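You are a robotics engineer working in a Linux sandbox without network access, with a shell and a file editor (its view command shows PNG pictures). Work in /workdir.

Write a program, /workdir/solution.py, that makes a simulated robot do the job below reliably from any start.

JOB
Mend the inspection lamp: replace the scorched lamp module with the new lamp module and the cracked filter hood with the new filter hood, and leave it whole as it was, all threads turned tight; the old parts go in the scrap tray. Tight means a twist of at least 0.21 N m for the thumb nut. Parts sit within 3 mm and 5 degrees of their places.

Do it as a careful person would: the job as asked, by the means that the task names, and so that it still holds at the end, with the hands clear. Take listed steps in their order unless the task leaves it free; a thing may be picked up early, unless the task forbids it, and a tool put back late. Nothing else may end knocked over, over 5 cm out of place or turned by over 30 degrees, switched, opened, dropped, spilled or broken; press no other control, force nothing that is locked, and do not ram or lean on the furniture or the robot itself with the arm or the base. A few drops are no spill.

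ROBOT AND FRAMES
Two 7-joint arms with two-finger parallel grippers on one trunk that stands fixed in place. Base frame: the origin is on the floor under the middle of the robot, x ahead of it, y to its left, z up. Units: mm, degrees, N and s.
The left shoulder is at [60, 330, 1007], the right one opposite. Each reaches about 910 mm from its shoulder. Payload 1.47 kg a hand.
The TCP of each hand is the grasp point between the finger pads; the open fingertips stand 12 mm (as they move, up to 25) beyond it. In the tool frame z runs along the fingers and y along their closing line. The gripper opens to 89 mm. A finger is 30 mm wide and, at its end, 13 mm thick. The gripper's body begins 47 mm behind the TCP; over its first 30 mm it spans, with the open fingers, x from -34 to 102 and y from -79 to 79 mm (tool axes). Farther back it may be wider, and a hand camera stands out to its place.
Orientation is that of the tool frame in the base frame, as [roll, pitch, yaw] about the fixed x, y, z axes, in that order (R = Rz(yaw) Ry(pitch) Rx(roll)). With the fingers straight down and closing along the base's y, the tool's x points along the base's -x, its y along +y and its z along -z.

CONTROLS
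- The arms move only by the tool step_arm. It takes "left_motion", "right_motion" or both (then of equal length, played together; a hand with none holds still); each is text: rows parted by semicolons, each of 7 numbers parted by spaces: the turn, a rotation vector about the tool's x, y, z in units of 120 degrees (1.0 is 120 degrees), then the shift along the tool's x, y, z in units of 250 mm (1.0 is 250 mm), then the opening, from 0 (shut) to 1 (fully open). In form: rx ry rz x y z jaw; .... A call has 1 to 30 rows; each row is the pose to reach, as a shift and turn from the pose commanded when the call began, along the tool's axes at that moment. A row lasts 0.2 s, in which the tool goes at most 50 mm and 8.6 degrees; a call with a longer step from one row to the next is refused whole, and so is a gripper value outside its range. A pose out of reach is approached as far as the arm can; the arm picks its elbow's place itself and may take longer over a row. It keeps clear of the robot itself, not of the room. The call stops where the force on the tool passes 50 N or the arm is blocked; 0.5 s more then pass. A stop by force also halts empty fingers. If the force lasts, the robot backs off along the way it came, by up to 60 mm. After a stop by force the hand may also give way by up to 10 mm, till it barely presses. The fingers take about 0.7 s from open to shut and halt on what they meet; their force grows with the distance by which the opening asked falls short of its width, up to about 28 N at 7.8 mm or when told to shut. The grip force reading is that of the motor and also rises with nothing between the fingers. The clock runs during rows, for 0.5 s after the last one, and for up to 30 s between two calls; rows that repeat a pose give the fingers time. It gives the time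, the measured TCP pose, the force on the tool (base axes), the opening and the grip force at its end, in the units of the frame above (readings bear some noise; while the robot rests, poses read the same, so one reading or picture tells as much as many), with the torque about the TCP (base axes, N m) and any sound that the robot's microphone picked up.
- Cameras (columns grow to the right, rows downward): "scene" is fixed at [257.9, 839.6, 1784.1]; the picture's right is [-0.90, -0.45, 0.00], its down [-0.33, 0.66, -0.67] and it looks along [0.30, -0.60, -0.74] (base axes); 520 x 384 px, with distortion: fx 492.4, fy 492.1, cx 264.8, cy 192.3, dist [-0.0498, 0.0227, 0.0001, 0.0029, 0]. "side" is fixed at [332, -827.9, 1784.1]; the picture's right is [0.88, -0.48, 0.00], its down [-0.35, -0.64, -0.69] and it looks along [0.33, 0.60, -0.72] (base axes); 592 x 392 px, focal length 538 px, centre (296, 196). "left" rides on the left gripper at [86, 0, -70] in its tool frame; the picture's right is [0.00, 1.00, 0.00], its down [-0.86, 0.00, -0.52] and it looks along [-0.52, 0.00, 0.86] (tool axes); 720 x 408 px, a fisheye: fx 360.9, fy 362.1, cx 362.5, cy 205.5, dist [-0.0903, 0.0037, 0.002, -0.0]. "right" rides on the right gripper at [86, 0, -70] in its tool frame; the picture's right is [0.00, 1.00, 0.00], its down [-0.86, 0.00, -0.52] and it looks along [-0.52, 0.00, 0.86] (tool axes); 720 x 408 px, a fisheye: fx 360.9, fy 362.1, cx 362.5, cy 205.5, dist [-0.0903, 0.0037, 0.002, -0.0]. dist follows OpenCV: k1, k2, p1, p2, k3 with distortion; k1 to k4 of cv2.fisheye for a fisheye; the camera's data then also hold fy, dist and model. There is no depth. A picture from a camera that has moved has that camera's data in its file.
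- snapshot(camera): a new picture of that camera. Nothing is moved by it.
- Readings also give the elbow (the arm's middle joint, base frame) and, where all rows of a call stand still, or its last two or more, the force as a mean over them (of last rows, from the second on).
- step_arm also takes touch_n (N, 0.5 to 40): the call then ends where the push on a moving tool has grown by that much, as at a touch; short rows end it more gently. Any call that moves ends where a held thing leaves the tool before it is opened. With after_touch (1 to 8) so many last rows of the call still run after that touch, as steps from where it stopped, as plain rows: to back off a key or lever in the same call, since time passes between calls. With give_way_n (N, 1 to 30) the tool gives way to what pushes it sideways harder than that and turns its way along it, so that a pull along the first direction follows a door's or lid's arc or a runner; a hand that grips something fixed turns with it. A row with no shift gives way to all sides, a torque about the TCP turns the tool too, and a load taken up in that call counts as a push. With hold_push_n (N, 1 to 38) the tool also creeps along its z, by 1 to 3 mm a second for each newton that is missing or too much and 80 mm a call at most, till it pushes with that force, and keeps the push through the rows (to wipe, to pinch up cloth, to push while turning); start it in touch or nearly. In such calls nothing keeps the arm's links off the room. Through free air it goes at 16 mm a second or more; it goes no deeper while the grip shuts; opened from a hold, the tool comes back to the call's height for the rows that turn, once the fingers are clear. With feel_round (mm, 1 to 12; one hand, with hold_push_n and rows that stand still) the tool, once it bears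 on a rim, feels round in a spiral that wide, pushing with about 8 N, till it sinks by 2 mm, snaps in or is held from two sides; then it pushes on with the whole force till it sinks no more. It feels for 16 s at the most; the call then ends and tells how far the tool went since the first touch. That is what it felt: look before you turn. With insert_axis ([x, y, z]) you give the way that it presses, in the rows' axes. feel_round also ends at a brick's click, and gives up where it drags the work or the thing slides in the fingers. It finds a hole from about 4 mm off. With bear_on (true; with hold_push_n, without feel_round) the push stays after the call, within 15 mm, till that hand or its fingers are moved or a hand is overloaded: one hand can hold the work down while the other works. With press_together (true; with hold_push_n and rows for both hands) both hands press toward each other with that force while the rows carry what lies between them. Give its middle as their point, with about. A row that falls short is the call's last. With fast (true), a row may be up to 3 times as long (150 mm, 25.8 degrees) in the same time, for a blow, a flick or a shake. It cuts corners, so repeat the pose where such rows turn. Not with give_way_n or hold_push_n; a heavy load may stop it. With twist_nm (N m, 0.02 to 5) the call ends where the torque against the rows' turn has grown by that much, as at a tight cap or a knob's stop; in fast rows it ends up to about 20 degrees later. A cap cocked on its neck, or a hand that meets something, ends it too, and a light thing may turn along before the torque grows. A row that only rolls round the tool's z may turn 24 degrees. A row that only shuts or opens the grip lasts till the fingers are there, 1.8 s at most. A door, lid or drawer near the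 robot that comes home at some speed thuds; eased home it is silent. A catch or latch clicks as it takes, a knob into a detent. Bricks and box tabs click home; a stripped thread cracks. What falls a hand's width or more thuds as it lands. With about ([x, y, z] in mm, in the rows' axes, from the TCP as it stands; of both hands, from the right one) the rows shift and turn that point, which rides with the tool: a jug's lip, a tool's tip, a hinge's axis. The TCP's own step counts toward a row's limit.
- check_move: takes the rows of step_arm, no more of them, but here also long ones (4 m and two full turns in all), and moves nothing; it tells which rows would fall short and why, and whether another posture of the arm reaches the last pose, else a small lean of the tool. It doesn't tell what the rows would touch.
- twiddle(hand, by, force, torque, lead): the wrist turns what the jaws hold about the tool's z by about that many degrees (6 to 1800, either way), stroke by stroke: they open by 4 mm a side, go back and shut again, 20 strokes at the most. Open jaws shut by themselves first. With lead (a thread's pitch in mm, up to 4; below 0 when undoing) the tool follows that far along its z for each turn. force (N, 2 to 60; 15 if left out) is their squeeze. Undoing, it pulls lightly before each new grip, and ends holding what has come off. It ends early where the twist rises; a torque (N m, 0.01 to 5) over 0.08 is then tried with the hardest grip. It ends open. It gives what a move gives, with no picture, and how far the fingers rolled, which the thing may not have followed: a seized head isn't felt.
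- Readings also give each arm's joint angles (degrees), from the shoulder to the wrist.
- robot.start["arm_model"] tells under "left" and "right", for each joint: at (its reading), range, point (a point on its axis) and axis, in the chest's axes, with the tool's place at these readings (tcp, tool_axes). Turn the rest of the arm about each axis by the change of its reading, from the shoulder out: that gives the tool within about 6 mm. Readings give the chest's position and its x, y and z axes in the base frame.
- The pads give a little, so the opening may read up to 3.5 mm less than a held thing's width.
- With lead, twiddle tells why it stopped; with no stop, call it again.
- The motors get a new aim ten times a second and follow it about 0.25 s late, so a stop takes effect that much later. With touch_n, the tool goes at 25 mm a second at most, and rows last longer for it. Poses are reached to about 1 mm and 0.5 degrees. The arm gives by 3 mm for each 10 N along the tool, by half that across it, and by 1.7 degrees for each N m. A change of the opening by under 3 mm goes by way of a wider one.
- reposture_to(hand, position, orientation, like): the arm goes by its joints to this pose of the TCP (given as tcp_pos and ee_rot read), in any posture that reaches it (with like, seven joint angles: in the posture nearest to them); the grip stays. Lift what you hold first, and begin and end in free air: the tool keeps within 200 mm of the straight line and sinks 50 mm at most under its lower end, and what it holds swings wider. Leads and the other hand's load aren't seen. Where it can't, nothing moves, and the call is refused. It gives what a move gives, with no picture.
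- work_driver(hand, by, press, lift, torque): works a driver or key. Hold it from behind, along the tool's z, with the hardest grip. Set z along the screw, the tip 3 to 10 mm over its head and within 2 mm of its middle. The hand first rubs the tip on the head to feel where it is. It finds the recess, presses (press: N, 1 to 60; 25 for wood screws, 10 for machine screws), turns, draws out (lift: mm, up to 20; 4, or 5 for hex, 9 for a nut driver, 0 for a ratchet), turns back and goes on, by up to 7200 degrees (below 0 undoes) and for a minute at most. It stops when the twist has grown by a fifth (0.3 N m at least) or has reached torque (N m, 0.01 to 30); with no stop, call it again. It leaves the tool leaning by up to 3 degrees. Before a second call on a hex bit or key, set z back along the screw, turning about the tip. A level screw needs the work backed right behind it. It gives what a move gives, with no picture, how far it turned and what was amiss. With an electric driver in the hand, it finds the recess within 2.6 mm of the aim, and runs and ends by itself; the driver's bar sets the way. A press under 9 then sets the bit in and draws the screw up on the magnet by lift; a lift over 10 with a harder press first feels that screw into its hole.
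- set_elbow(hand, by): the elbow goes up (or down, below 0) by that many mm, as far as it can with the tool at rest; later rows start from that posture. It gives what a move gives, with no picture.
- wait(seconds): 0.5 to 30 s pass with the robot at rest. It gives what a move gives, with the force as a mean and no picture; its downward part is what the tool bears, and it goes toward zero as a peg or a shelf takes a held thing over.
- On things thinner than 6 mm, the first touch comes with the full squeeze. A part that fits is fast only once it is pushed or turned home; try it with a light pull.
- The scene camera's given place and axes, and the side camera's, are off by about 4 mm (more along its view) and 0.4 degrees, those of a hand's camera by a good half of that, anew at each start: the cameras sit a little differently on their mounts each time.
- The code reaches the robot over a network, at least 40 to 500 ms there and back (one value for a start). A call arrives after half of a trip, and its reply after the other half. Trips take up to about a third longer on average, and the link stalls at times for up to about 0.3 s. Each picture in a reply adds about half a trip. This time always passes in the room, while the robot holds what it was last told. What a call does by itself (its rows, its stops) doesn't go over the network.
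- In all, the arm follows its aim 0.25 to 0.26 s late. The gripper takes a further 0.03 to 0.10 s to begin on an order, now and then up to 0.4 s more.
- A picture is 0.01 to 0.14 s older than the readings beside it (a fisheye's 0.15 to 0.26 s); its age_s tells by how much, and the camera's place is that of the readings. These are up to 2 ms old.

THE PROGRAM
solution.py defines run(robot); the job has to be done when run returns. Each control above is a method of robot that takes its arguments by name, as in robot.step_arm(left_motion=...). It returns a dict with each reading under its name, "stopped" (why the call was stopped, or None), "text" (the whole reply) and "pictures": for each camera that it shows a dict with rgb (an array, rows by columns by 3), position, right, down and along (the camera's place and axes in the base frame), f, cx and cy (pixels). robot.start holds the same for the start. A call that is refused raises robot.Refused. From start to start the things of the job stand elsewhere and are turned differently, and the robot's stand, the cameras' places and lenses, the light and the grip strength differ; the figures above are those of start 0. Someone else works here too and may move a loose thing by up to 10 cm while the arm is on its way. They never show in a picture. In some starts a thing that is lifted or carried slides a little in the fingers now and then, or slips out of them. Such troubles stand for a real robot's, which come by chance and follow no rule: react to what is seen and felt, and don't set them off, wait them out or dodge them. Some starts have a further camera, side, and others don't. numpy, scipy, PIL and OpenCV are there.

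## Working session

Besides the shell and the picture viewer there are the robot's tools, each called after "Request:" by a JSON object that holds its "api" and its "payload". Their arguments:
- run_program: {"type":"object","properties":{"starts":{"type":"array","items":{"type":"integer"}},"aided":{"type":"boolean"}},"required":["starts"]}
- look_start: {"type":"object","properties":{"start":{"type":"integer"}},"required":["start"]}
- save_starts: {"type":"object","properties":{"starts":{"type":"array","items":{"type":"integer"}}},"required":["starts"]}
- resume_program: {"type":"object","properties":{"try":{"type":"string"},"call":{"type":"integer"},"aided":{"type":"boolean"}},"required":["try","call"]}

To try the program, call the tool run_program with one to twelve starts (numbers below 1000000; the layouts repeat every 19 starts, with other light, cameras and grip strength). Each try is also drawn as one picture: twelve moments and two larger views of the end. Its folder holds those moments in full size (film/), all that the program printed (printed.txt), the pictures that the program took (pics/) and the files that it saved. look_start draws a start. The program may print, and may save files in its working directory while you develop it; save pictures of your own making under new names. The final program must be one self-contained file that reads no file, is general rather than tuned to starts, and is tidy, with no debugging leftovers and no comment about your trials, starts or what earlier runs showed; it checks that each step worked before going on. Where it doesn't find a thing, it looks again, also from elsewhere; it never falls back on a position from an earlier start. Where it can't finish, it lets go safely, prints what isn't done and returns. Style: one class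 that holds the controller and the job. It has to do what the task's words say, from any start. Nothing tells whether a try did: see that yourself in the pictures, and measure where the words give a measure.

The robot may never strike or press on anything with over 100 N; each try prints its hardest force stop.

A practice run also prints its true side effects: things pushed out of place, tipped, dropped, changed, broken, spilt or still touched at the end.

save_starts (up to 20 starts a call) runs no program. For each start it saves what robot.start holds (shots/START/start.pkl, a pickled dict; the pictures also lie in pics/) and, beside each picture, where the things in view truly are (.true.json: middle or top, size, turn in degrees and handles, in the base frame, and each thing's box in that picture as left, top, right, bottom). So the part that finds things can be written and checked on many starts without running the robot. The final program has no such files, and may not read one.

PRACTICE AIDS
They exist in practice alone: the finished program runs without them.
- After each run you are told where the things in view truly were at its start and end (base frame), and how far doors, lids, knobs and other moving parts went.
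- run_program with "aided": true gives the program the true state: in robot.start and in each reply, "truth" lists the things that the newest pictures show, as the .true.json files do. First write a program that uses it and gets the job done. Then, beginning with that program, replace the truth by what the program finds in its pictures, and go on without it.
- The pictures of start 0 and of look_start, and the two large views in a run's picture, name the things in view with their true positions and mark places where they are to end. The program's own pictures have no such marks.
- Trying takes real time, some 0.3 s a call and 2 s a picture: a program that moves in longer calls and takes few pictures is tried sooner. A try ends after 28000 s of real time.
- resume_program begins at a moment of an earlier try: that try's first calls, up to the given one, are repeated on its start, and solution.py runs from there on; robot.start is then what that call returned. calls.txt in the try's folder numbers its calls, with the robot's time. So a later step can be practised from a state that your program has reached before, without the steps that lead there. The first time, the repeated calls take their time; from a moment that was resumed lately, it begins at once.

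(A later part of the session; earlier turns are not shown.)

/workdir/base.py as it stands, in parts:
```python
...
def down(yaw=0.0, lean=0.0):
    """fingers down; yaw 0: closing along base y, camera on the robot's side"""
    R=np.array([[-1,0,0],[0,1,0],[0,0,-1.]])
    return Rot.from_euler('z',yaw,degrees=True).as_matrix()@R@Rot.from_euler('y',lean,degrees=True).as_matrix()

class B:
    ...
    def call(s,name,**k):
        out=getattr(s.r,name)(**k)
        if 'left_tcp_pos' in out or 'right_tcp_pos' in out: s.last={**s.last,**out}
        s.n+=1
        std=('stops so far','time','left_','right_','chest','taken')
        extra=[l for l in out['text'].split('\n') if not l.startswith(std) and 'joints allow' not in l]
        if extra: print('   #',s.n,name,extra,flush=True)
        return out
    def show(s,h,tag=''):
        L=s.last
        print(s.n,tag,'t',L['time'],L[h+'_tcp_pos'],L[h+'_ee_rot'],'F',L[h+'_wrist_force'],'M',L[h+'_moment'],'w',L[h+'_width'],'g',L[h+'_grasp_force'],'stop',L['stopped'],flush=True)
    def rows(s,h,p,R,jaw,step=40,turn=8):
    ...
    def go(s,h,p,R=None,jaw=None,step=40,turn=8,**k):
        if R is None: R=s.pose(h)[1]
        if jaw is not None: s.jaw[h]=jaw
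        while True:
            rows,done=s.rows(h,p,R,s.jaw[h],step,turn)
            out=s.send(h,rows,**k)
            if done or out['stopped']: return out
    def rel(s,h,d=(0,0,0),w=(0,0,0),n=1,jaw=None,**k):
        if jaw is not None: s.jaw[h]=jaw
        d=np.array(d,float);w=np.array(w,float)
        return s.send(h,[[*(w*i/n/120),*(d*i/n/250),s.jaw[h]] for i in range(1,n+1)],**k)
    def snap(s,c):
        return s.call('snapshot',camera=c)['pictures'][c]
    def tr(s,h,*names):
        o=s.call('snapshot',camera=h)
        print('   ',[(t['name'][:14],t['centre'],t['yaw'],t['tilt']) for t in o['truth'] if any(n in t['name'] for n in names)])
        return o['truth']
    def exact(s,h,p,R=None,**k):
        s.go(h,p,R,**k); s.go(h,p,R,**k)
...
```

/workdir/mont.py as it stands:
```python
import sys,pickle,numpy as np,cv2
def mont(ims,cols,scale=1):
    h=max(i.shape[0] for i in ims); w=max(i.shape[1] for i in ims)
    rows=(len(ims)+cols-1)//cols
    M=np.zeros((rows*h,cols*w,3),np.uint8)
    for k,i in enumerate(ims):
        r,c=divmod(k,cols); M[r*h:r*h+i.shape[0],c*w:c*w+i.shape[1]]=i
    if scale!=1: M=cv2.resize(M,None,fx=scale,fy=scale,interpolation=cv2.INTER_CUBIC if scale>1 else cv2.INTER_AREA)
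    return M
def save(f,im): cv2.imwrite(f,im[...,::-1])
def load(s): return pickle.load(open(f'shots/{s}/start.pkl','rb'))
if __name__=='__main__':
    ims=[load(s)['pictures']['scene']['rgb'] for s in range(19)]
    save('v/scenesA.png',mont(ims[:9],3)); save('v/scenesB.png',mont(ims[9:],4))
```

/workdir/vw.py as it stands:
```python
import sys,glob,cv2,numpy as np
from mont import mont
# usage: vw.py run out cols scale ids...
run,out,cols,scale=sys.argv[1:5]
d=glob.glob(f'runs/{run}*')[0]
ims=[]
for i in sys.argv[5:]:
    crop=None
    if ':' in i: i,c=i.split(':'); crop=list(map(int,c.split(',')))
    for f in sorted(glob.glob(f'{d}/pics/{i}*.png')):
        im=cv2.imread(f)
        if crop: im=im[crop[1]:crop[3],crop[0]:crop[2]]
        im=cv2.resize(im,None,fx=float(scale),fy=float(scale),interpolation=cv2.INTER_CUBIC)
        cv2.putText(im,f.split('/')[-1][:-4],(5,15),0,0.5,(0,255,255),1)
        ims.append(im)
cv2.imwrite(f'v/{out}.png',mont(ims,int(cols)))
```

View /workdir/v/a.png

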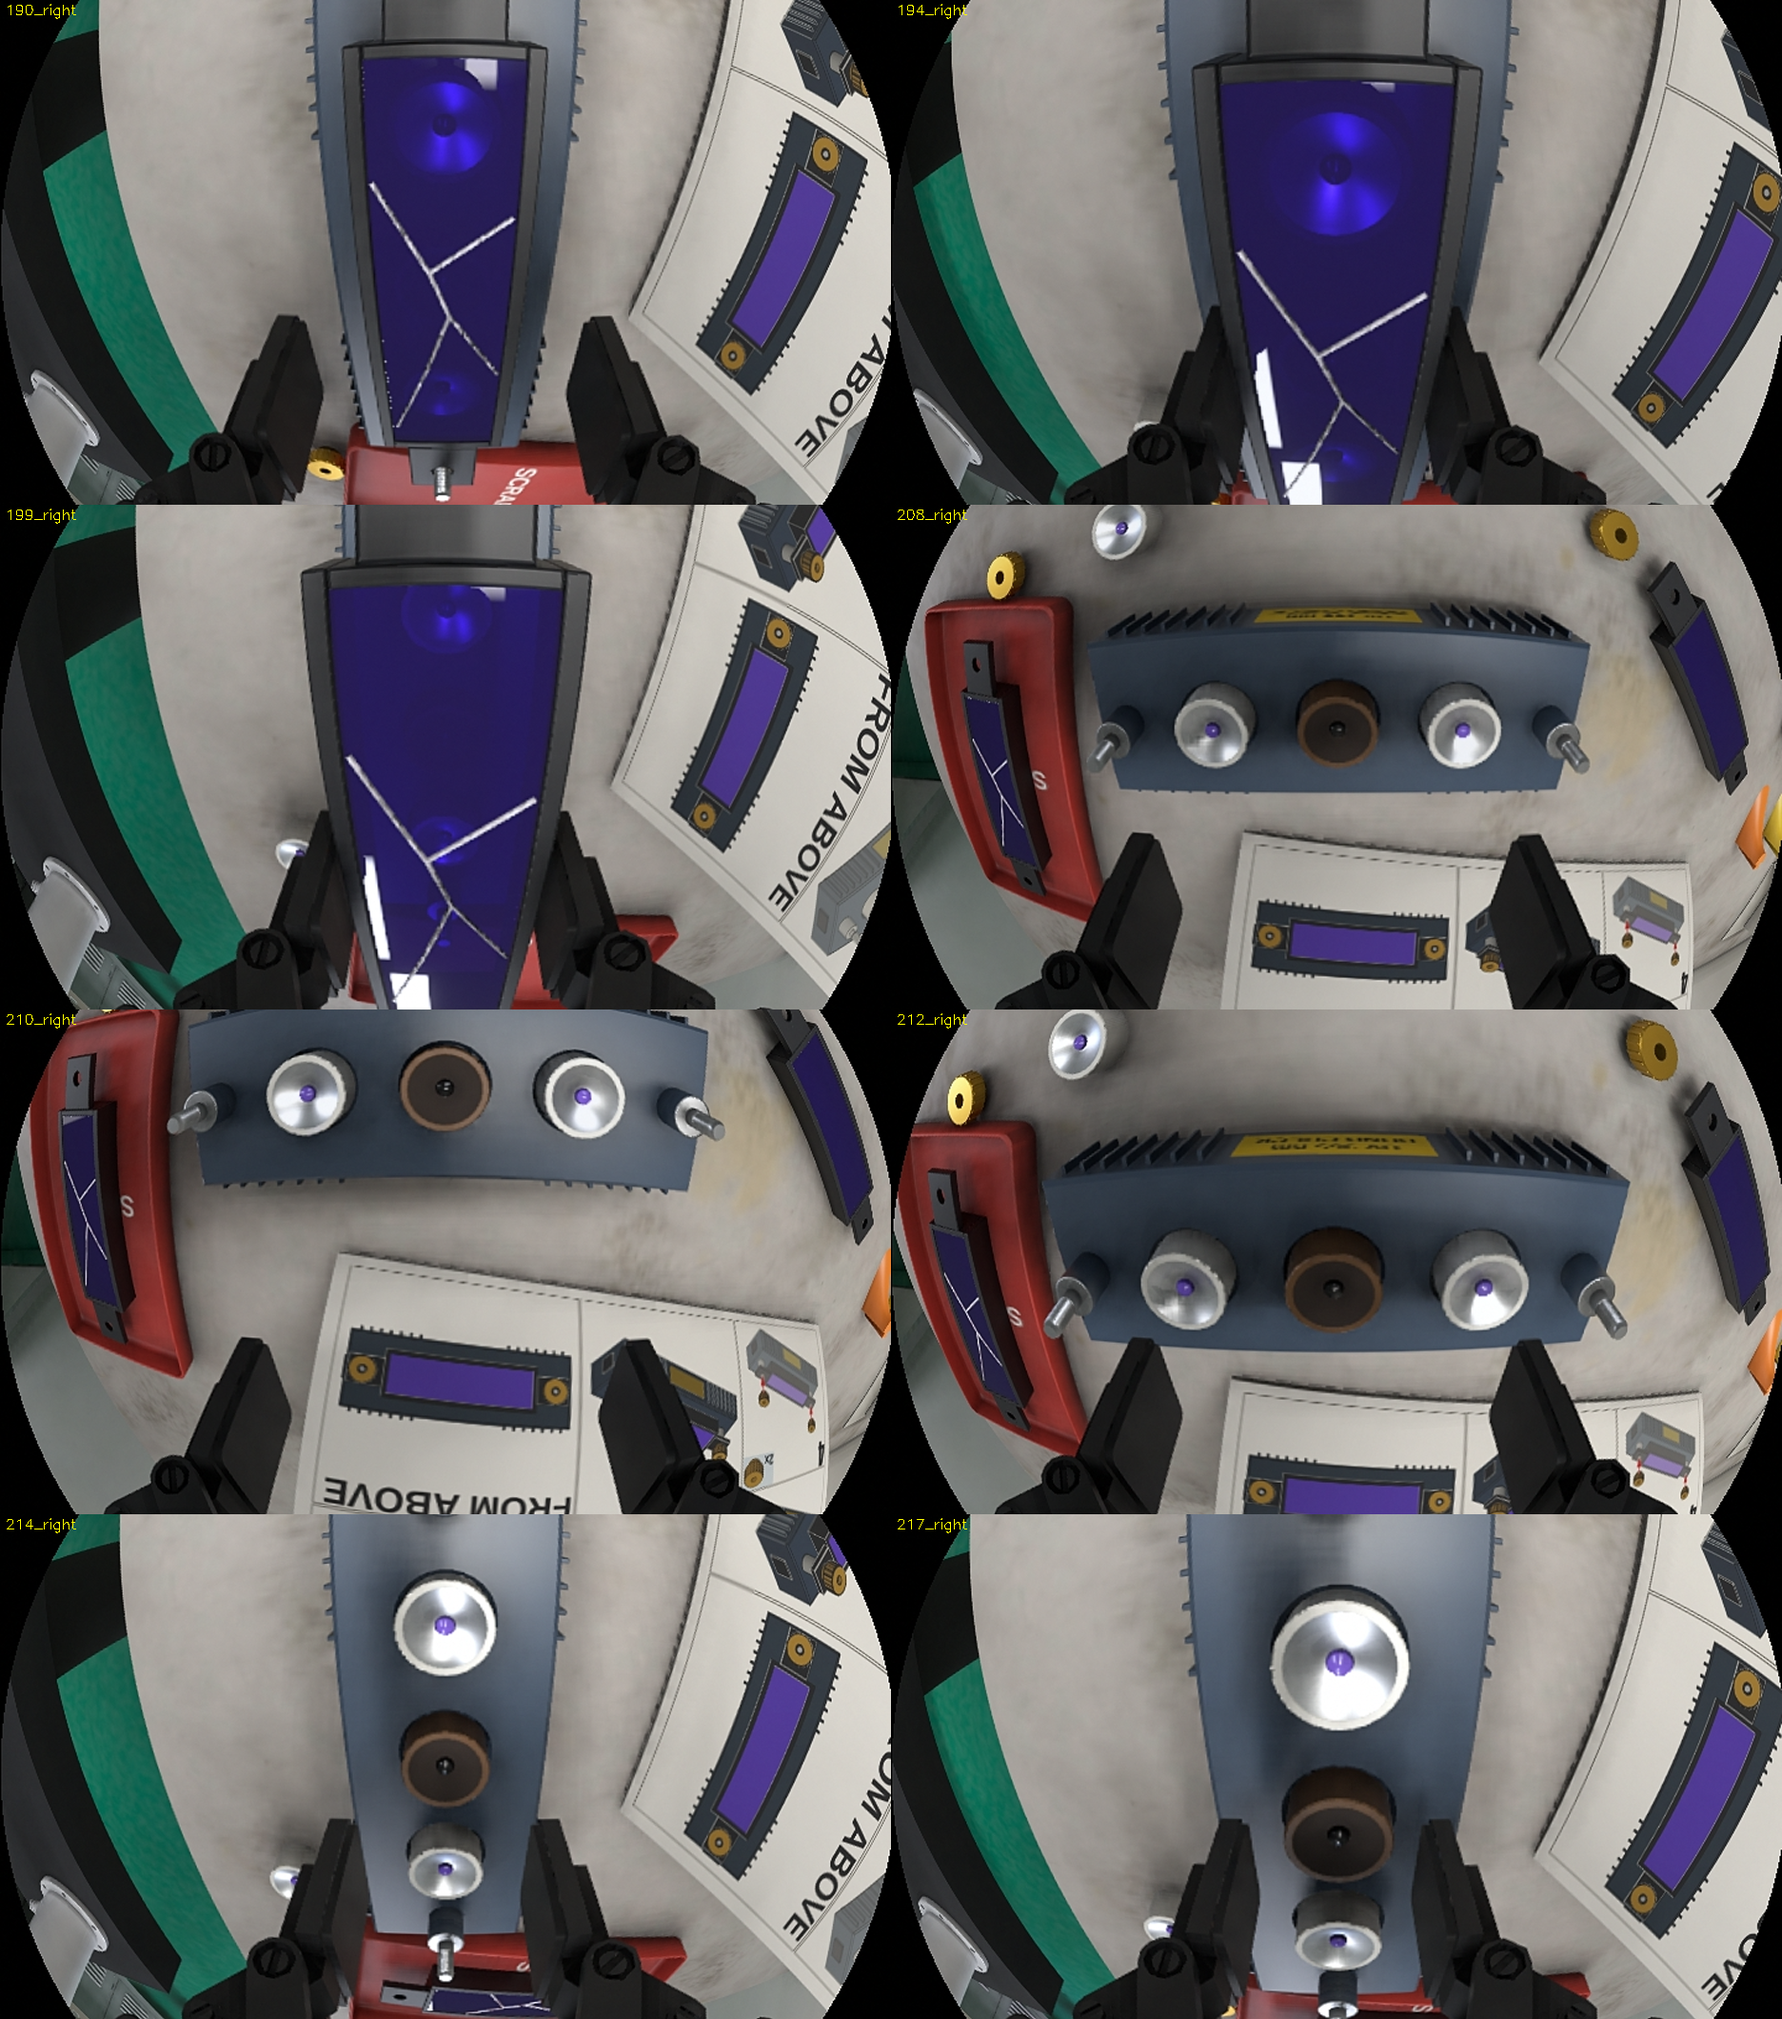

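```bash
cd /workdir; cat > solution.py <<'E'
import sys,os
sys.path.insert(0,'/workdir')
from base import *
def run(robot):
    b=B(robot); h='right'
    H=np.array([529.3,-85,0.])
    b.rel(h,(0,0,25),n=12,touch_n=4); b.show(h,'top'); b.rel(h,(0,0,-2.5))
    b.rel(h,jaw=0.2); b.show(h,'grip'); b.tr(h,'scorched')
    b.rel(h,(0,0,-20),n=10,touch_n=12); b.show(h,'up'); b.tr(h,'scorched')
    b.rel(h,(0,0,-60),n=3); o=b.call('wait',seconds=2); print(o['right_mean force']); b.tr(h,'scorched')
    b.go(h,[587+0.2*50,-333+50,890],down(-12)); b.go(h,[587+10,-333+50,790]);  b.rel(h,(0,0,25),n=12,touch_n=5); b.show(h,'set'); 
    b.rel(h,jaw=0.45); b.rel(h,(0,0,-120),n=3); b.tr(h,'scorched')
    b.go(h,H+[40,0,870],down(0),jaw=0.6); b.snap(h)
    b.go(h,[437,-188,870],down(0)); b.snap(h); b.go(h,[437,-188,800],down(0)); b.snap(h)
    b.exact(h,[437,-188,775],step=15); b.rel(h,jaw=0.2); b.show(h,'grip'); b.tr(h,'module')
    b.go(h,[437,-188,870]); b.tr(h,'module');  b.go(h,H+[0,0,870],down(-90)); b.tr(h,'module'); b.exact(h,H+[0,0,835]); b.show(h); b.tr(h,'module')
E
```

```text
(no output)
```

Request:
{"api": "resume_program", "payload": {"try": "009_start18", "call": 180, "aided": true}}

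```text
start 18: the program ran to its end; ended at 325 s after 32 calls; force stops 1, the hardest at 50 N; side effects: none; picture: runs/010_start18/film.png
truly, at the start (base frame, mm): filter hood middle [517.0, 180.0, 751.0], turned -129.0 degrees; lamp module middle [437.0, -188.0, 751.0], turned 71.0 degrees; thumb nut middle [530.0, 13.0, 819.0], turned -90.0 degrees; thumb nut middle [530.0, -183.0, 819.0], turned -90.0 degrees; cracked filter hood middle [530.0, -85.0, 799.0], turned -90.0 degrees; tray top [585.0, -332.0, 744.0], turned -102.0 degrees; scrap tray middle [585.0, -332.0, 752.0], turned -102.0 degrees; lamp housing middle [530.0, -85.0, 782.0], turned -90.0 degrees; lamp leaflet middle [757.0, 46.0, 873.0], turned -99.0 degrees
truly, at the end (base frame, mm): filter hood middle [519.0, 182.0, 751.0], turned -130.0 degrees; lamp module middle [401.0, -104.0, 751.0], turned 66.0 degrees; thumb nut middle [431.0, 62.0, 749.0], turned -60.0 degrees; thumb nut middle [443.0, -282.0, 749.0], turned 180.0 degrees; cracked filter hood middle [530.0, -85.0, 799.0], turned -90.0 degrees; tray top [589.0, -321.0, 744.0], turned -102.0 degrees; lamp housing middle [529.0, -85.0, 782.0], turned -90.0 degrees; lamp leaflet middle [757.0, 46.0, 873.0], turned -99.0 degrees; scrap tray middle [589.0, -321.0, 752.0], turned -102.0 degrees; blue last forepart middle [496.0, 395.0, 751.0], turned -180.0 degrees; yellow last heel middle [579.0, 485.0, 774.0], turned -180.0 degrees; green last forepart middle [502.0, 570.0, 751.0], turned -180.0 degrees; orange instep block middle [655.0, 395.0, 763.0], turned -180.0 degrees; yellow instep block middle [659.0, 480.0, 763.0], turned -180.0 degrees; orange last heel middle [686.0, 570.0, 774.0], turned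 -180.0 degrees
   # 1 step_arm ["stopped in row 2 (right hand): the force on the tool changed by as much as was asked; the commanded pose now lies on the row's line, as far along as the tool got"]
1 top t 287.6 [528.5, -86.3, 833.5] [-179.7, 0.2, 89.9] F [0.3, -0.2, 0.8] M [0.0, 0.01, 0.0] w 44.0 g 0.1 stop stopped in row 2 (right hand): the force on the tool changed by as much as was asked; the commanded pose now lies on the row's line, as far along as the tool got
3 grip t 289.7 [528.4, -85.7, 836.0] [-179.7, 0.2, 89.9] F [-0.1, -0.4, -0.4] M [0.04, 0.0, 0.01] w 18.7 g 0.1 stop None
    []
5 up t 292.7 [528.5, -85.1, 855.9] [-179.7, 0.2, 89.9] F [-0.1, 0.0, 0.2] M [-0.01, -0.01, 0.03] w 18.7 g 0.0 stop None
    []
[0.0, -0.06, -0.16]
    []
   # 12 step_arm ["stopped in row 11 (right hand): the force on the tool changed by as much as was asked; the commanded pose now lies on the row's line, as far along as the tool got"]
12 set t 304.0 [597.5, -282.8, 772.6] [179.9, -0.1, 168.2] F [-0.6, -0.2, -0.2] M [0.01, 0.02, -0.03] w 18.5 g 0.1 stop stopped in row 11 (right hand): the force on the tool changed by as much as was asked; the commanded pose now lies on the row's line, as far along as the tool got
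    []
24 grip t 316.9 [436.6, -188.2, 774.9] [179.7, 0.3, 179.8] F [-0.2, 0.0, -0.5] M [0.02, 0.01, -0.01] w 18.4 g 0.0 stop None
    [('lamp module', [401.0, -104.0, 751.0], 66.0, 0)]
    [('lamp module', [401.0, -104.0, 751.0], 66.0, 0)]
    [('lamp module', [401.0, -104.0, 751.0], 66.0, 0)]
31  t 324.7 [529.7, -86.6, 834.5] [-179.9, 0.2, 90.1] F [0.1, -0.5, 0.0] M [0.0, -0.01, -0.03] w 18.4 g 0.0 stop None
    [('lamp module', [401.0, -104.0, 751.0], 66.0, 0)]
```

```bash
cd /workdir; ls runs/010*/pics | grep png | tr '\n' ' '; tail -1 runs/010*/calls.txt; python3 vw.py 010 a 3 0.9 $(ls runs/010*/pics | grep png | sed 's/_.*//' | sed -n '1p;3,11p')
```

```text
222_right.png 224_right.png 227_right.png 234_right.png 236_right.png 238_right.png 240_right.png 244_right.png 246_right.png 249_right.png 252_right.png 212 324.9 s snapshot
```

View /workdir/v/a.png

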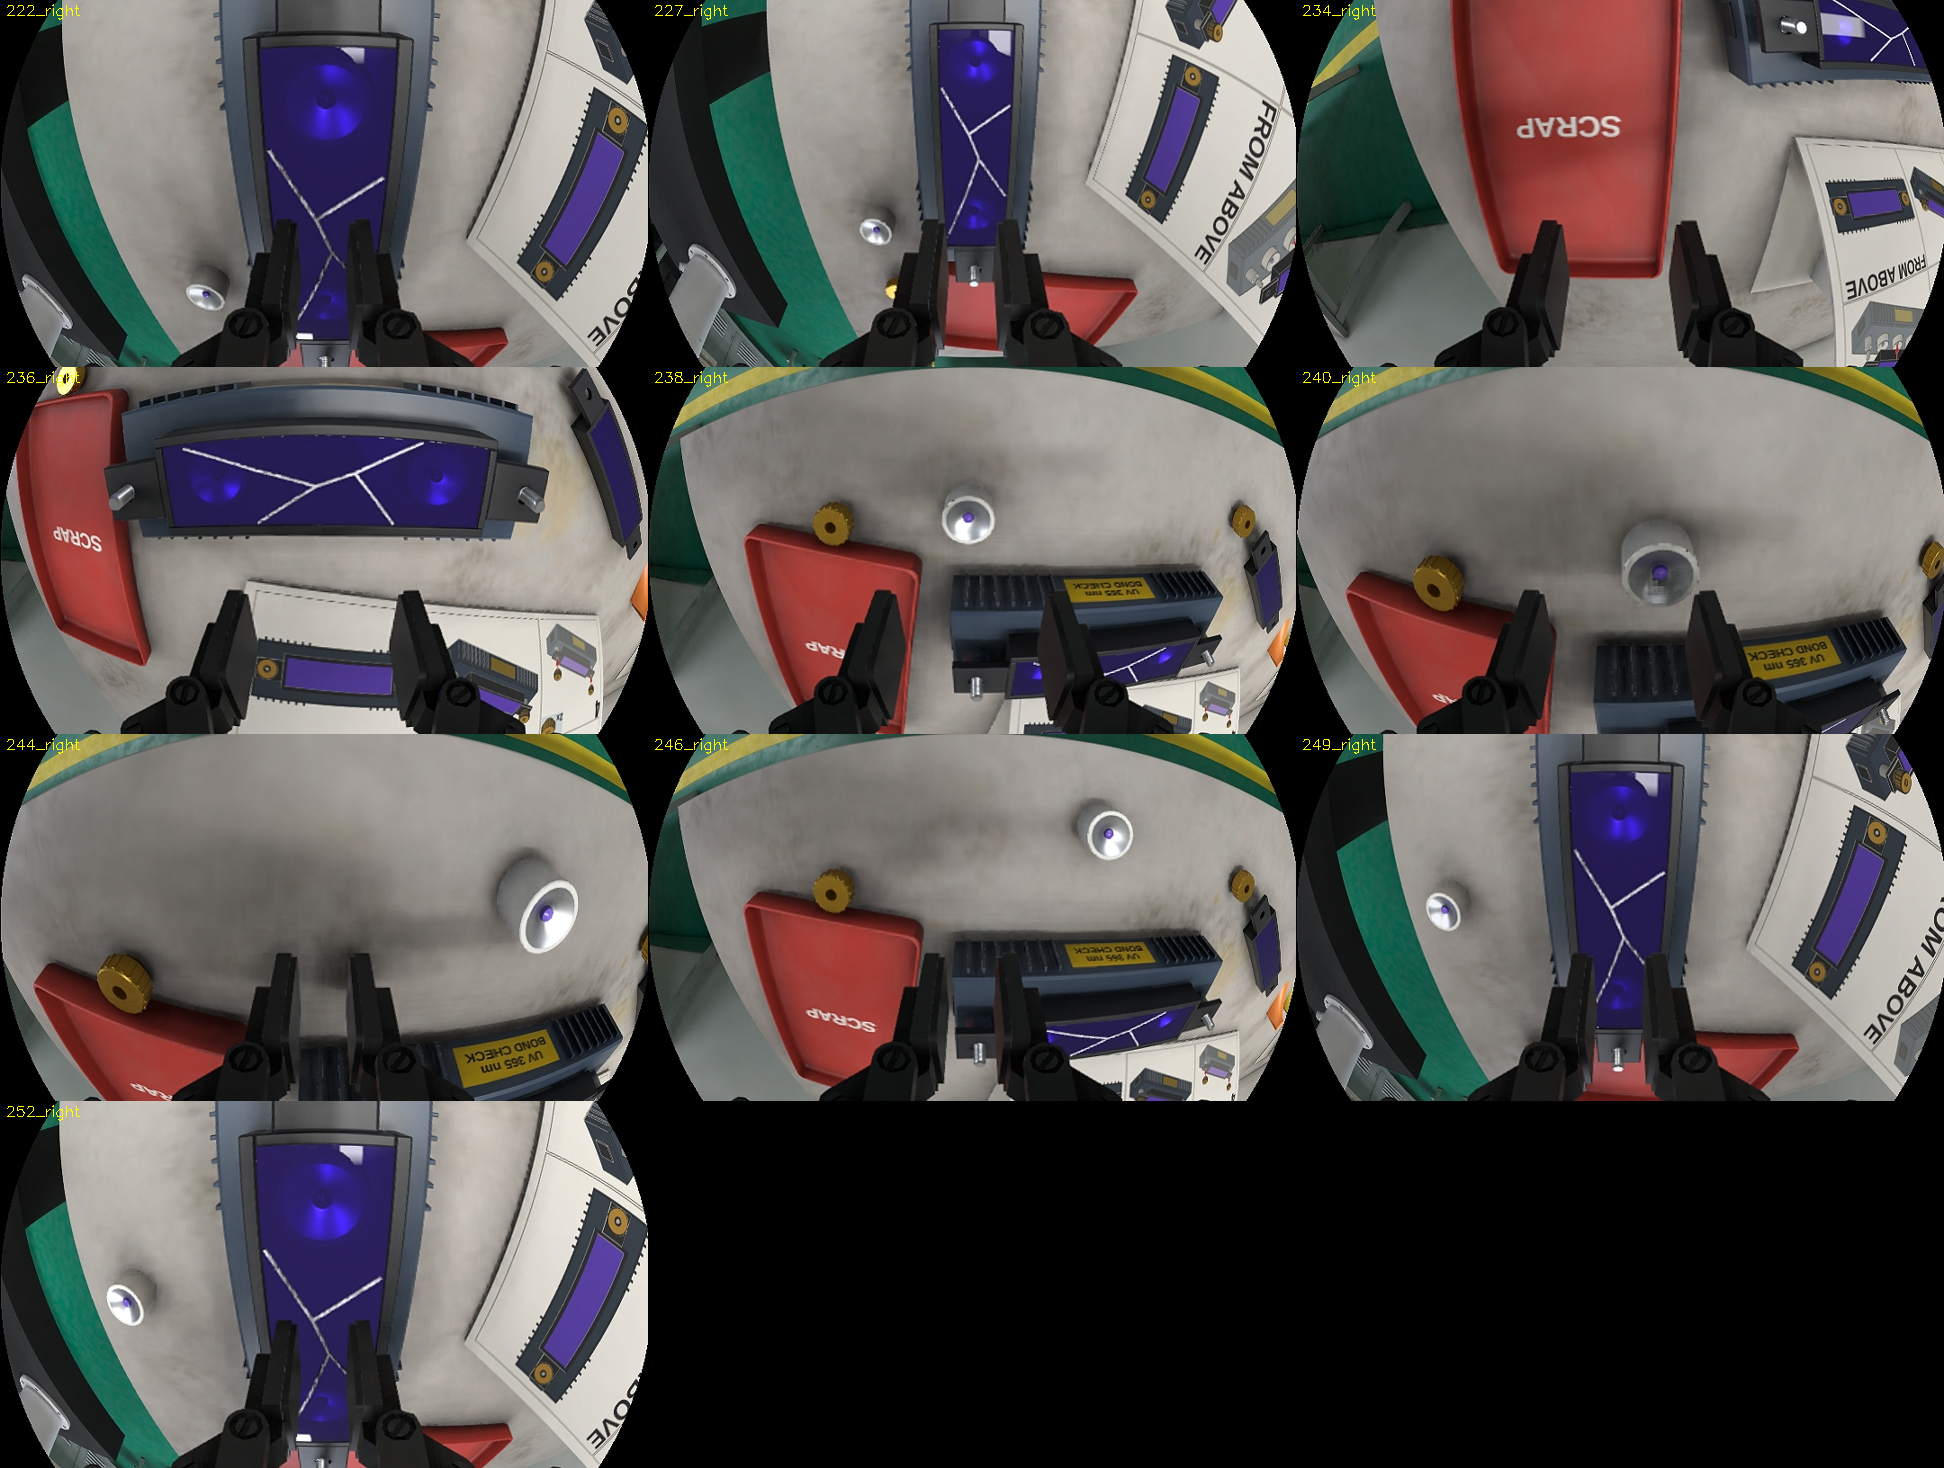

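View /workdir/runs/010_start18/film.png

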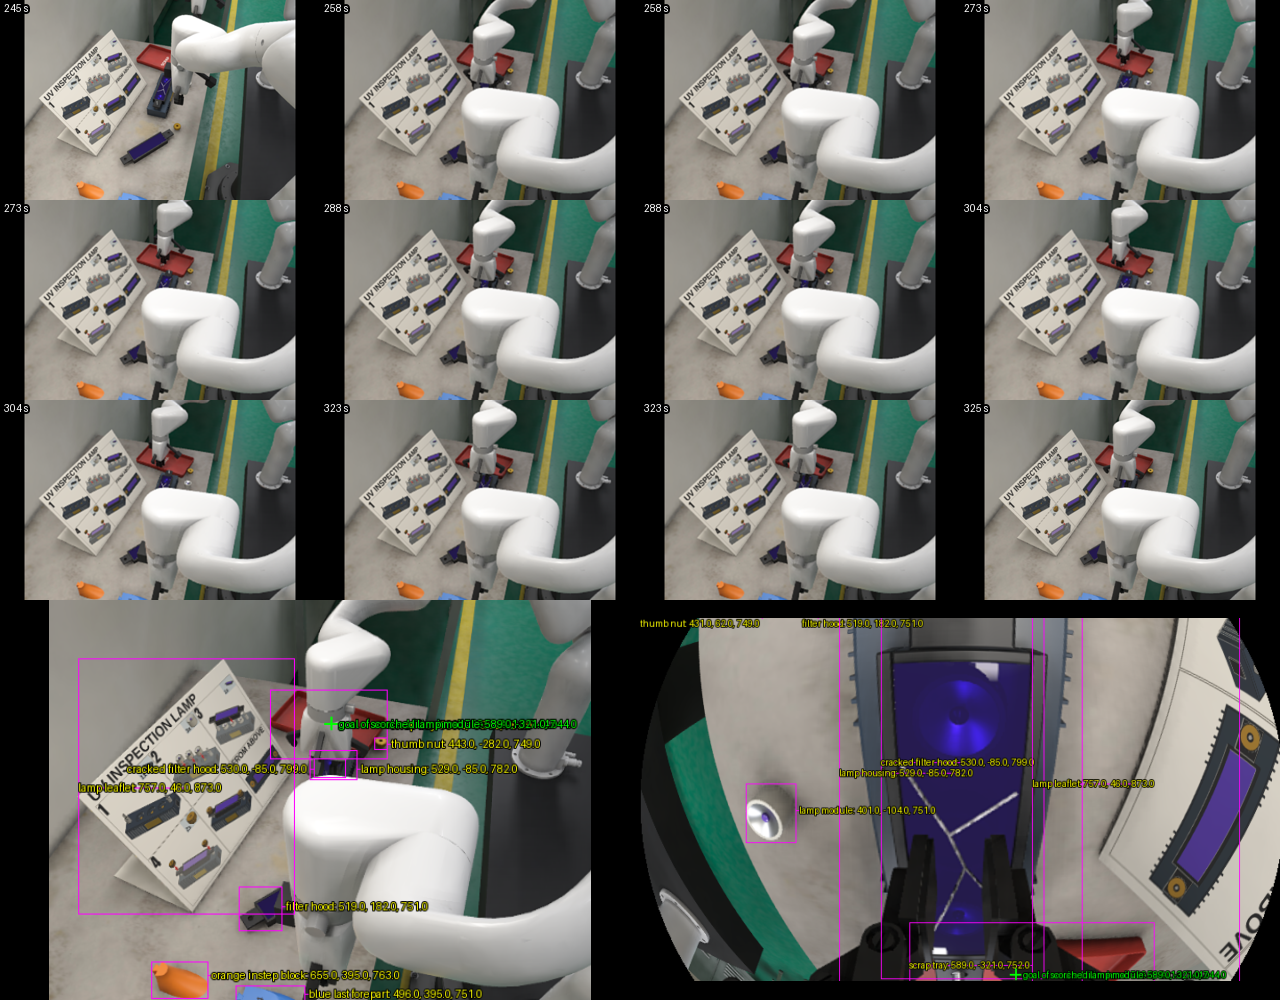

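```bash
cd /workdir; ls runs/010*/film; sed -n '156,182p' runs/010*/calls.txt | tr '\n' ';'; echo; sed -n '156,182p' runs/009*/calls.txt | tr '\n' ';'
```

```text
00_245s.png
01_258s.png
02_258s.png
03_273s.png
04_273s.png
05_288s.png
06_288s.png
07_304s.png
08_304s.png
09_323s.png
10_323s.png
11_325s.png
156 256.0 s snapshot;157 257.6 s step_arm;158 258.4 s step_arm;159 259.7 s step_arm;160 259.9 s snapshot;161 262.6 s step_arm;162 263.7 s step_arm;163 266.3 s wait;164 266.5 s snapshot;165 269.2 s step_arm;166 270.5 s step_arm;167 272.9 s step_arm;168 274.4 s step_arm;169 275.6 s step_arm;170 275.8 s snapshot;171 278.0 s step_arm;172 278.2 s snapshot;173 279.5 s step_arm;174 279.7 s snapshot;175 280.8 s step_arm;176 281.0 s snapshot;177 284.2 s step_arm;178 284.3 s snapshot;179 285.6 s step_arm;180 286.5 s step_arm;181 287.6 s step_arm;182 288.5 s step_arm;
156 256.4 s snapshot;157 258.0 s step_arm;158 258.9 s step_arm;159 260.2 s step_arm;160 260.4 s snapshot;161 263.1 s step_arm;162 264.2 s step_arm;163 266.9 s wait;164 267.0 s snapshot;165 269.9 s step_arm;166 271.2 s step_arm;167 273.8 s step_arm;168 275.3 s step_arm;169 276.5 s step_arm;170 276.7 s snapshot;171 278.9 s step_arm;172 279.1 s snapshot;173 280.4 s step_arm;174 280.6 s snapshot;175 281.8 s step_arm;176 282.0 s snapshot;177 285.1 s step_arm;178 285.3 s snapshot;179 286.4 s step_arm;180 287.3 s step_arm;181 287.5 s snapshot;
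```

```bash
cd /workdir; cat >> base.py <<'E'
    def find(s,h,name,near=None):
        o=s.call('snapshot',camera=h)
        c=[t for t in o['truth'] if t['name']==name]
        if near is not None: c.sort(key=lambda t:np.linalg.norm(np.array(t['centre'][:2])-near[:2]))
        print('   find',name,c and (c[0]['centre'],c[0]['yaw'],c[0]['tilt']))
        return (np.array(c[0]['centre'],float),c[0]['yaw']) if c else (None,None)
E
sed -i "s/print('   #',s.n,name,extra,flush=True)/print('   #',s.n,name,[e[:150] for e in extra if 'as much as was asked' not in e],flush=True)/; s/'stop',L\['stopped'\]/'stop',(L['stopped'] or '')[:20]/" base.py
cat > solution.py <<'E'
import sys,os
sys.path.insert(0,'/workdir')
from base import *
def run(robot):
    b=B(robot); h='right'
    H=np.array([529.3,-85,0.])
    for k in range(3):
        b.go(h,H+[0,0,900],down(-90),jaw=0.8); c,_=b.find(h,'cracked filter hood')
        b.exact(h,c+[0,0,17],step=20)
        b.rel(h,jaw=0.3); b.rel(h,(0,0,-30),n=10,touch_n=10); b.rel(h,(0,0,-30),n=2); b.show(h,'up')
        if b.last[h+'_width']>40: break
    b.go(h,[587-4,-333-20,880],down(-12)); b.go(h,[587-4,-333-20,785]);  b.rel(h,(0,0,20),n=10,touch_n=5); b.show(h,'set'); 
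    b.rel(h,jaw=0.7); b.rel(h,(0,0,-100),n=3)
    for k in range(3):
        b.go(h,H+[0,0,870],down(-90),jaw=0.5); c,_=b.find(h,'scorched lamp module')
        b.exact(h,c+[0,0,35]); b.rel(h,(0,0,25),n=12,touch_n=4); b.show(h,'top'); b.rel(h,(0,0,-2.5))
        b.rel(h,jaw=0.2); b.show(h,'grip'); b.tr(h,'scorched')
        b.rel(h,(0,0,-20),n=10,touch_n=12); b.show(h,'up'); b.tr(h,'scorched')
        b.rel(h,(0,0,-50),n=3); o=b.call('wait',seconds=2); print(o['right_mean force']); b.tr(h,'scorched')
        if b.last[h+'_width']>25: break
    b.go(h,[587+8,-333+42,880],down(-102)); b.go(h,[587+8,-333+42,790]);  b.rel(h,(0,0,25),n=12,touch_n=5); b.show(h,'set'); 
    b.rel(h,jaw=0.45); b.rel(h,(0,0,-120),n=3); b.tr(h,'scorched')
    b.go(h,H+[40,0,870],down(0),jaw=0.6); b.snap(h)
    c=np.array([437,-188,0.])
    for k in range(3):
        b.go(h,[c[0],c[1],870],down(0),jaw=0.6); c,_=b.find(h,'lamp module',c); b.go(h,[c[0],c[1],800]); c,_=b.find(h,'lamp module',c)
        b.exact(h,c+[0,0,24],step=15); b.rel(h,jaw=0.2); b.show(h,'grip'); b.rel(h,(0,0,-90),n=3)
        if b.last[h+'_width']>25: break
    b.find(h,'lamp module',c);  b.go(h,H+[0,0,870],down(-90)); b.find(h,'lamp module',H); b.exact(h,H+[0,0,835]); b.show(h); b.find(h,'lamp module',H)
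E
```

```text
(no output)
```

Request:
{"api": "resume_program", "payload": {"try": "007_start18", "call": 149, "aided": true}}

```text
start 18: the program ran to its end; ended at 313 s after 47 calls; force stops 0; side effects: ul led1 is still touched; picture: runs/011_start18/film.png
truly, at the start (base frame, mm): filter hood middle [517.0, 180.0, 751.0], turned -129.0 degrees; lamp module middle [437.0, -188.0, 751.0], turned 71.0 degrees; thumb nut middle [530.0, 13.0, 819.0], turned -90.0 degrees; thumb nut middle [530.0, -183.0, 819.0], turned -90.0 degrees; cracked filter hood middle [530.0, -85.0, 799.0], turned -90.0 degrees; tray top [585.0, -332.0, 744.0], turned -102.0 degrees; scrap tray middle [585.0, -332.0, 752.0], turned -102.0 degrees; lamp housing middle [530.0, -85.0, 782.0], turned -90.0 degrees; lamp leaflet middle [757.0, 46.0, 873.0], turned -99.0 degrees
truly, at the end (base frame, mm): filter hood middle [519.0, 182.0, 751.0], turned -130.0 degrees; lamp module middle [529.0, -33.0, 789.0], turned -90.0 degrees; lamp module middle [530.0, -84.0, 809.0], turned -20.0 degrees; lamp module middle [529.0, -137.0, 789.0], turned -90.0 degrees; thumb nut middle [431.0, 62.0, 749.0], turned -60.0 degrees; thumb nut middle [443.0, -282.0, 749.0], turned 180.0 degrees; scorched lamp module middle [596.0, -291.0, 755.0], turned -102.0 degrees; cracked filter hood middle [584.0, -353.0, 755.0], turned -12.0 degrees; tray top [586.0, -332.0, 744.0], turned -102.0 degrees; lamp housing middle [529.0, -85.0, 782.0], turned -90.0 degrees; lamp leaflet middle [757.0, 46.0, 873.0], turned -99.0 degrees; scrap tray middle [586.0, -332.0, 752.0], turned -102.0 degrees; blue last forepart middle [496.0, 395.0, 751.0], turned -180.0 degrees; yellow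 last heel middle [579.0, 485.0, 774.0], turned -180.0 degrees; green last forepart middle [502.0, 570.0, 751.0], turned -180.0 degrees; orange instep block middle [655.0, 395.0, 763.0], turned -180.0 degrees
   find cracked filter hood ([529.0, -85.0, 799.0], -90.0, 0)
7 up t 259.2 [529.1, -84.7, 876.1] [-180.0, 0.0, 89.8] F [-0.3, -0.2, -0.5] M [0.02, 0.01, 0.02] w 49.8 g 27.4 stop 
   # 10 step_arm []
10 set t 266.3 [584.0, -353.1, 771.7] [-179.8, 0.0, 168.2] F [-0.3, -0.4, -0.3] M [-0.04, -0.04, 0.05] w 49.8 g 27.8 stop stopped in row 9 (ri
   find scorched lamp module ([529.0, -85.0, 789.0], -90.0, 0)
   # 17 step_arm []
17 top t 278.4 [529.4, -85.8, 810.0] [-180.0, -0.4, 90.1] F [0.6, -0.5, 1.2] M [0.0, 0.02, 0.01] w 44.6 g 0.0 stop stopped in row 10 (r
19 grip t 280.6 [529.2, -85.7, 812.5] [179.9, -0.4, 90.1] F [-0.8, 0.2, 0.4] M [0.01, 0.0, 0.02] w 31.2 g 27.4 stop 
    [('scorched lamp ', [529.0, -85.0, 789.0], -90.0, 0)]
   # 21 step_arm ['heard: pop']
21 up t 283.5 [529.6, -86.0, 832.3] [179.9, -0.4, 90.1] F [0.1, 0.0, 0.1] M [0.02, -0.02, -0.02] w 31.2 g 28.4 stop 
    [('scorched lamp ', [530.0, -85.0, 809.0], -90.0, 0)]
[-0.16, 0.02, -0.17]
    [('scorched lamp ', [529.0, -85.0, 859.0], -90.0, 0)]
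   # 28 step_arm []
28 set t 293.4 [595.5, -291.3, 778.4] [179.9, -0.1, 77.9] F [0.3, -0.1, 0.9] M [-0.01, -0.03, 0.02] w 31.2 g 27.6 stop stopped in row 8 (ri
    [('scorched lamp ', [596.0, -291.0, 755.0], -102.0, 0)]
   find lamp module ([437.0, -188.0, 751.0], 71.0, 0)
   find lamp module ([437.0, -188.0, 751.0], 71.0, 0)
40 grip t 306.4 [438.0, -188.0, 775.7] [-179.9, -0.1, -179.5] F [-0.3, -0.5, 0.8] M [0.0, -0.02, 0.02] w 31.6 g 27.8 stop 
   find lamp module ([437.0, -188.0, 841.0], 70.0, 0)
   find lamp module ([529.0, -85.0, 845.0], -20.0, 1)
46  t 313.0 [529.8, -84.6, 834.0] [179.7, 0.1, 89.9] F [-0.9, 0.0, -0.1] M [0.01, 0.01, -0.02] w 31.6 g 27.8 stop 
   find lamp module ([530.0, -84.0, 809.0], -20.0, 1)
```

```bash
cd /workdir; head -12 runs/011*/printed.txt; ls runs/011*/pics | grep png | tr '\n' ' '; tail -1 runs/011*/calls.txt; python3 vw.py 011 a 3 0.9 $(ls runs/011*/pics | grep png | sed 's/_.*//' | tail -12)
```

```text
   find cracked filter hood ([529.0, -85.0, 799.0], -90.0, 0)
7 up t 259.2 [529.1, -84.7, 876.1] [-180.0, 0.0, 89.8] F [-0.3, -0.2, -0.5] M [0.02, 0.01, 0.02] w 49.8 g 27.4 stop 
   # 10 step_arm []
10 set t 266.3 [584.0, -353.1, 771.7] [-179.8, 0.0, 168.2] F [-0.3, -0.4, -0.3] M [-0.04, -0.04, 0.05] w 49.8 g 27.8 stop stopped in row 9 (ri
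   find scorched lamp module ([529.0, -85.0, 789.0], -90.0, 0)
   # 17 step_arm []
17 top t 278.4 [529.4, -85.8, 810.0] [-180.0, -0.4, 90.1] F [0.6, -0.5, 1.2] M [0.0, 0.02, 0.01] w 44.6 g 0.0 stop stopped in row 10 (r
19 grip t 280.6 [529.2, -85.7, 812.5] [179.9, -0.4, 90.1] F [-0.8, 0.2, 0.4] M [0.01, 0.0, 0.02] w 31.2 g 27.4 stop 
    [('scorched lamp ', [529.0, -85.0, 789.0], -90.0, 0)]
   # 21 step_arm ['heard: pop']
21 up t 283.5 [529.6, -86.0, 832.3] [179.9, -0.4, 90.1] F [0.1, 0.0, 0.1] M [0.02, -0.02, -0.02] w 31.2 g 28.4 stop 
    [('scorched lamp ', [530.0, -85.0, 809.0], -90.0, 0)]
185_right.png 199_right.png 205_right.png 207_right.png 211_right.png 217_right.png 219_right.png 221_right.png 223_right.png 229_right.png 231_right.png 234_right.png 196 313.1 s snapshot
```

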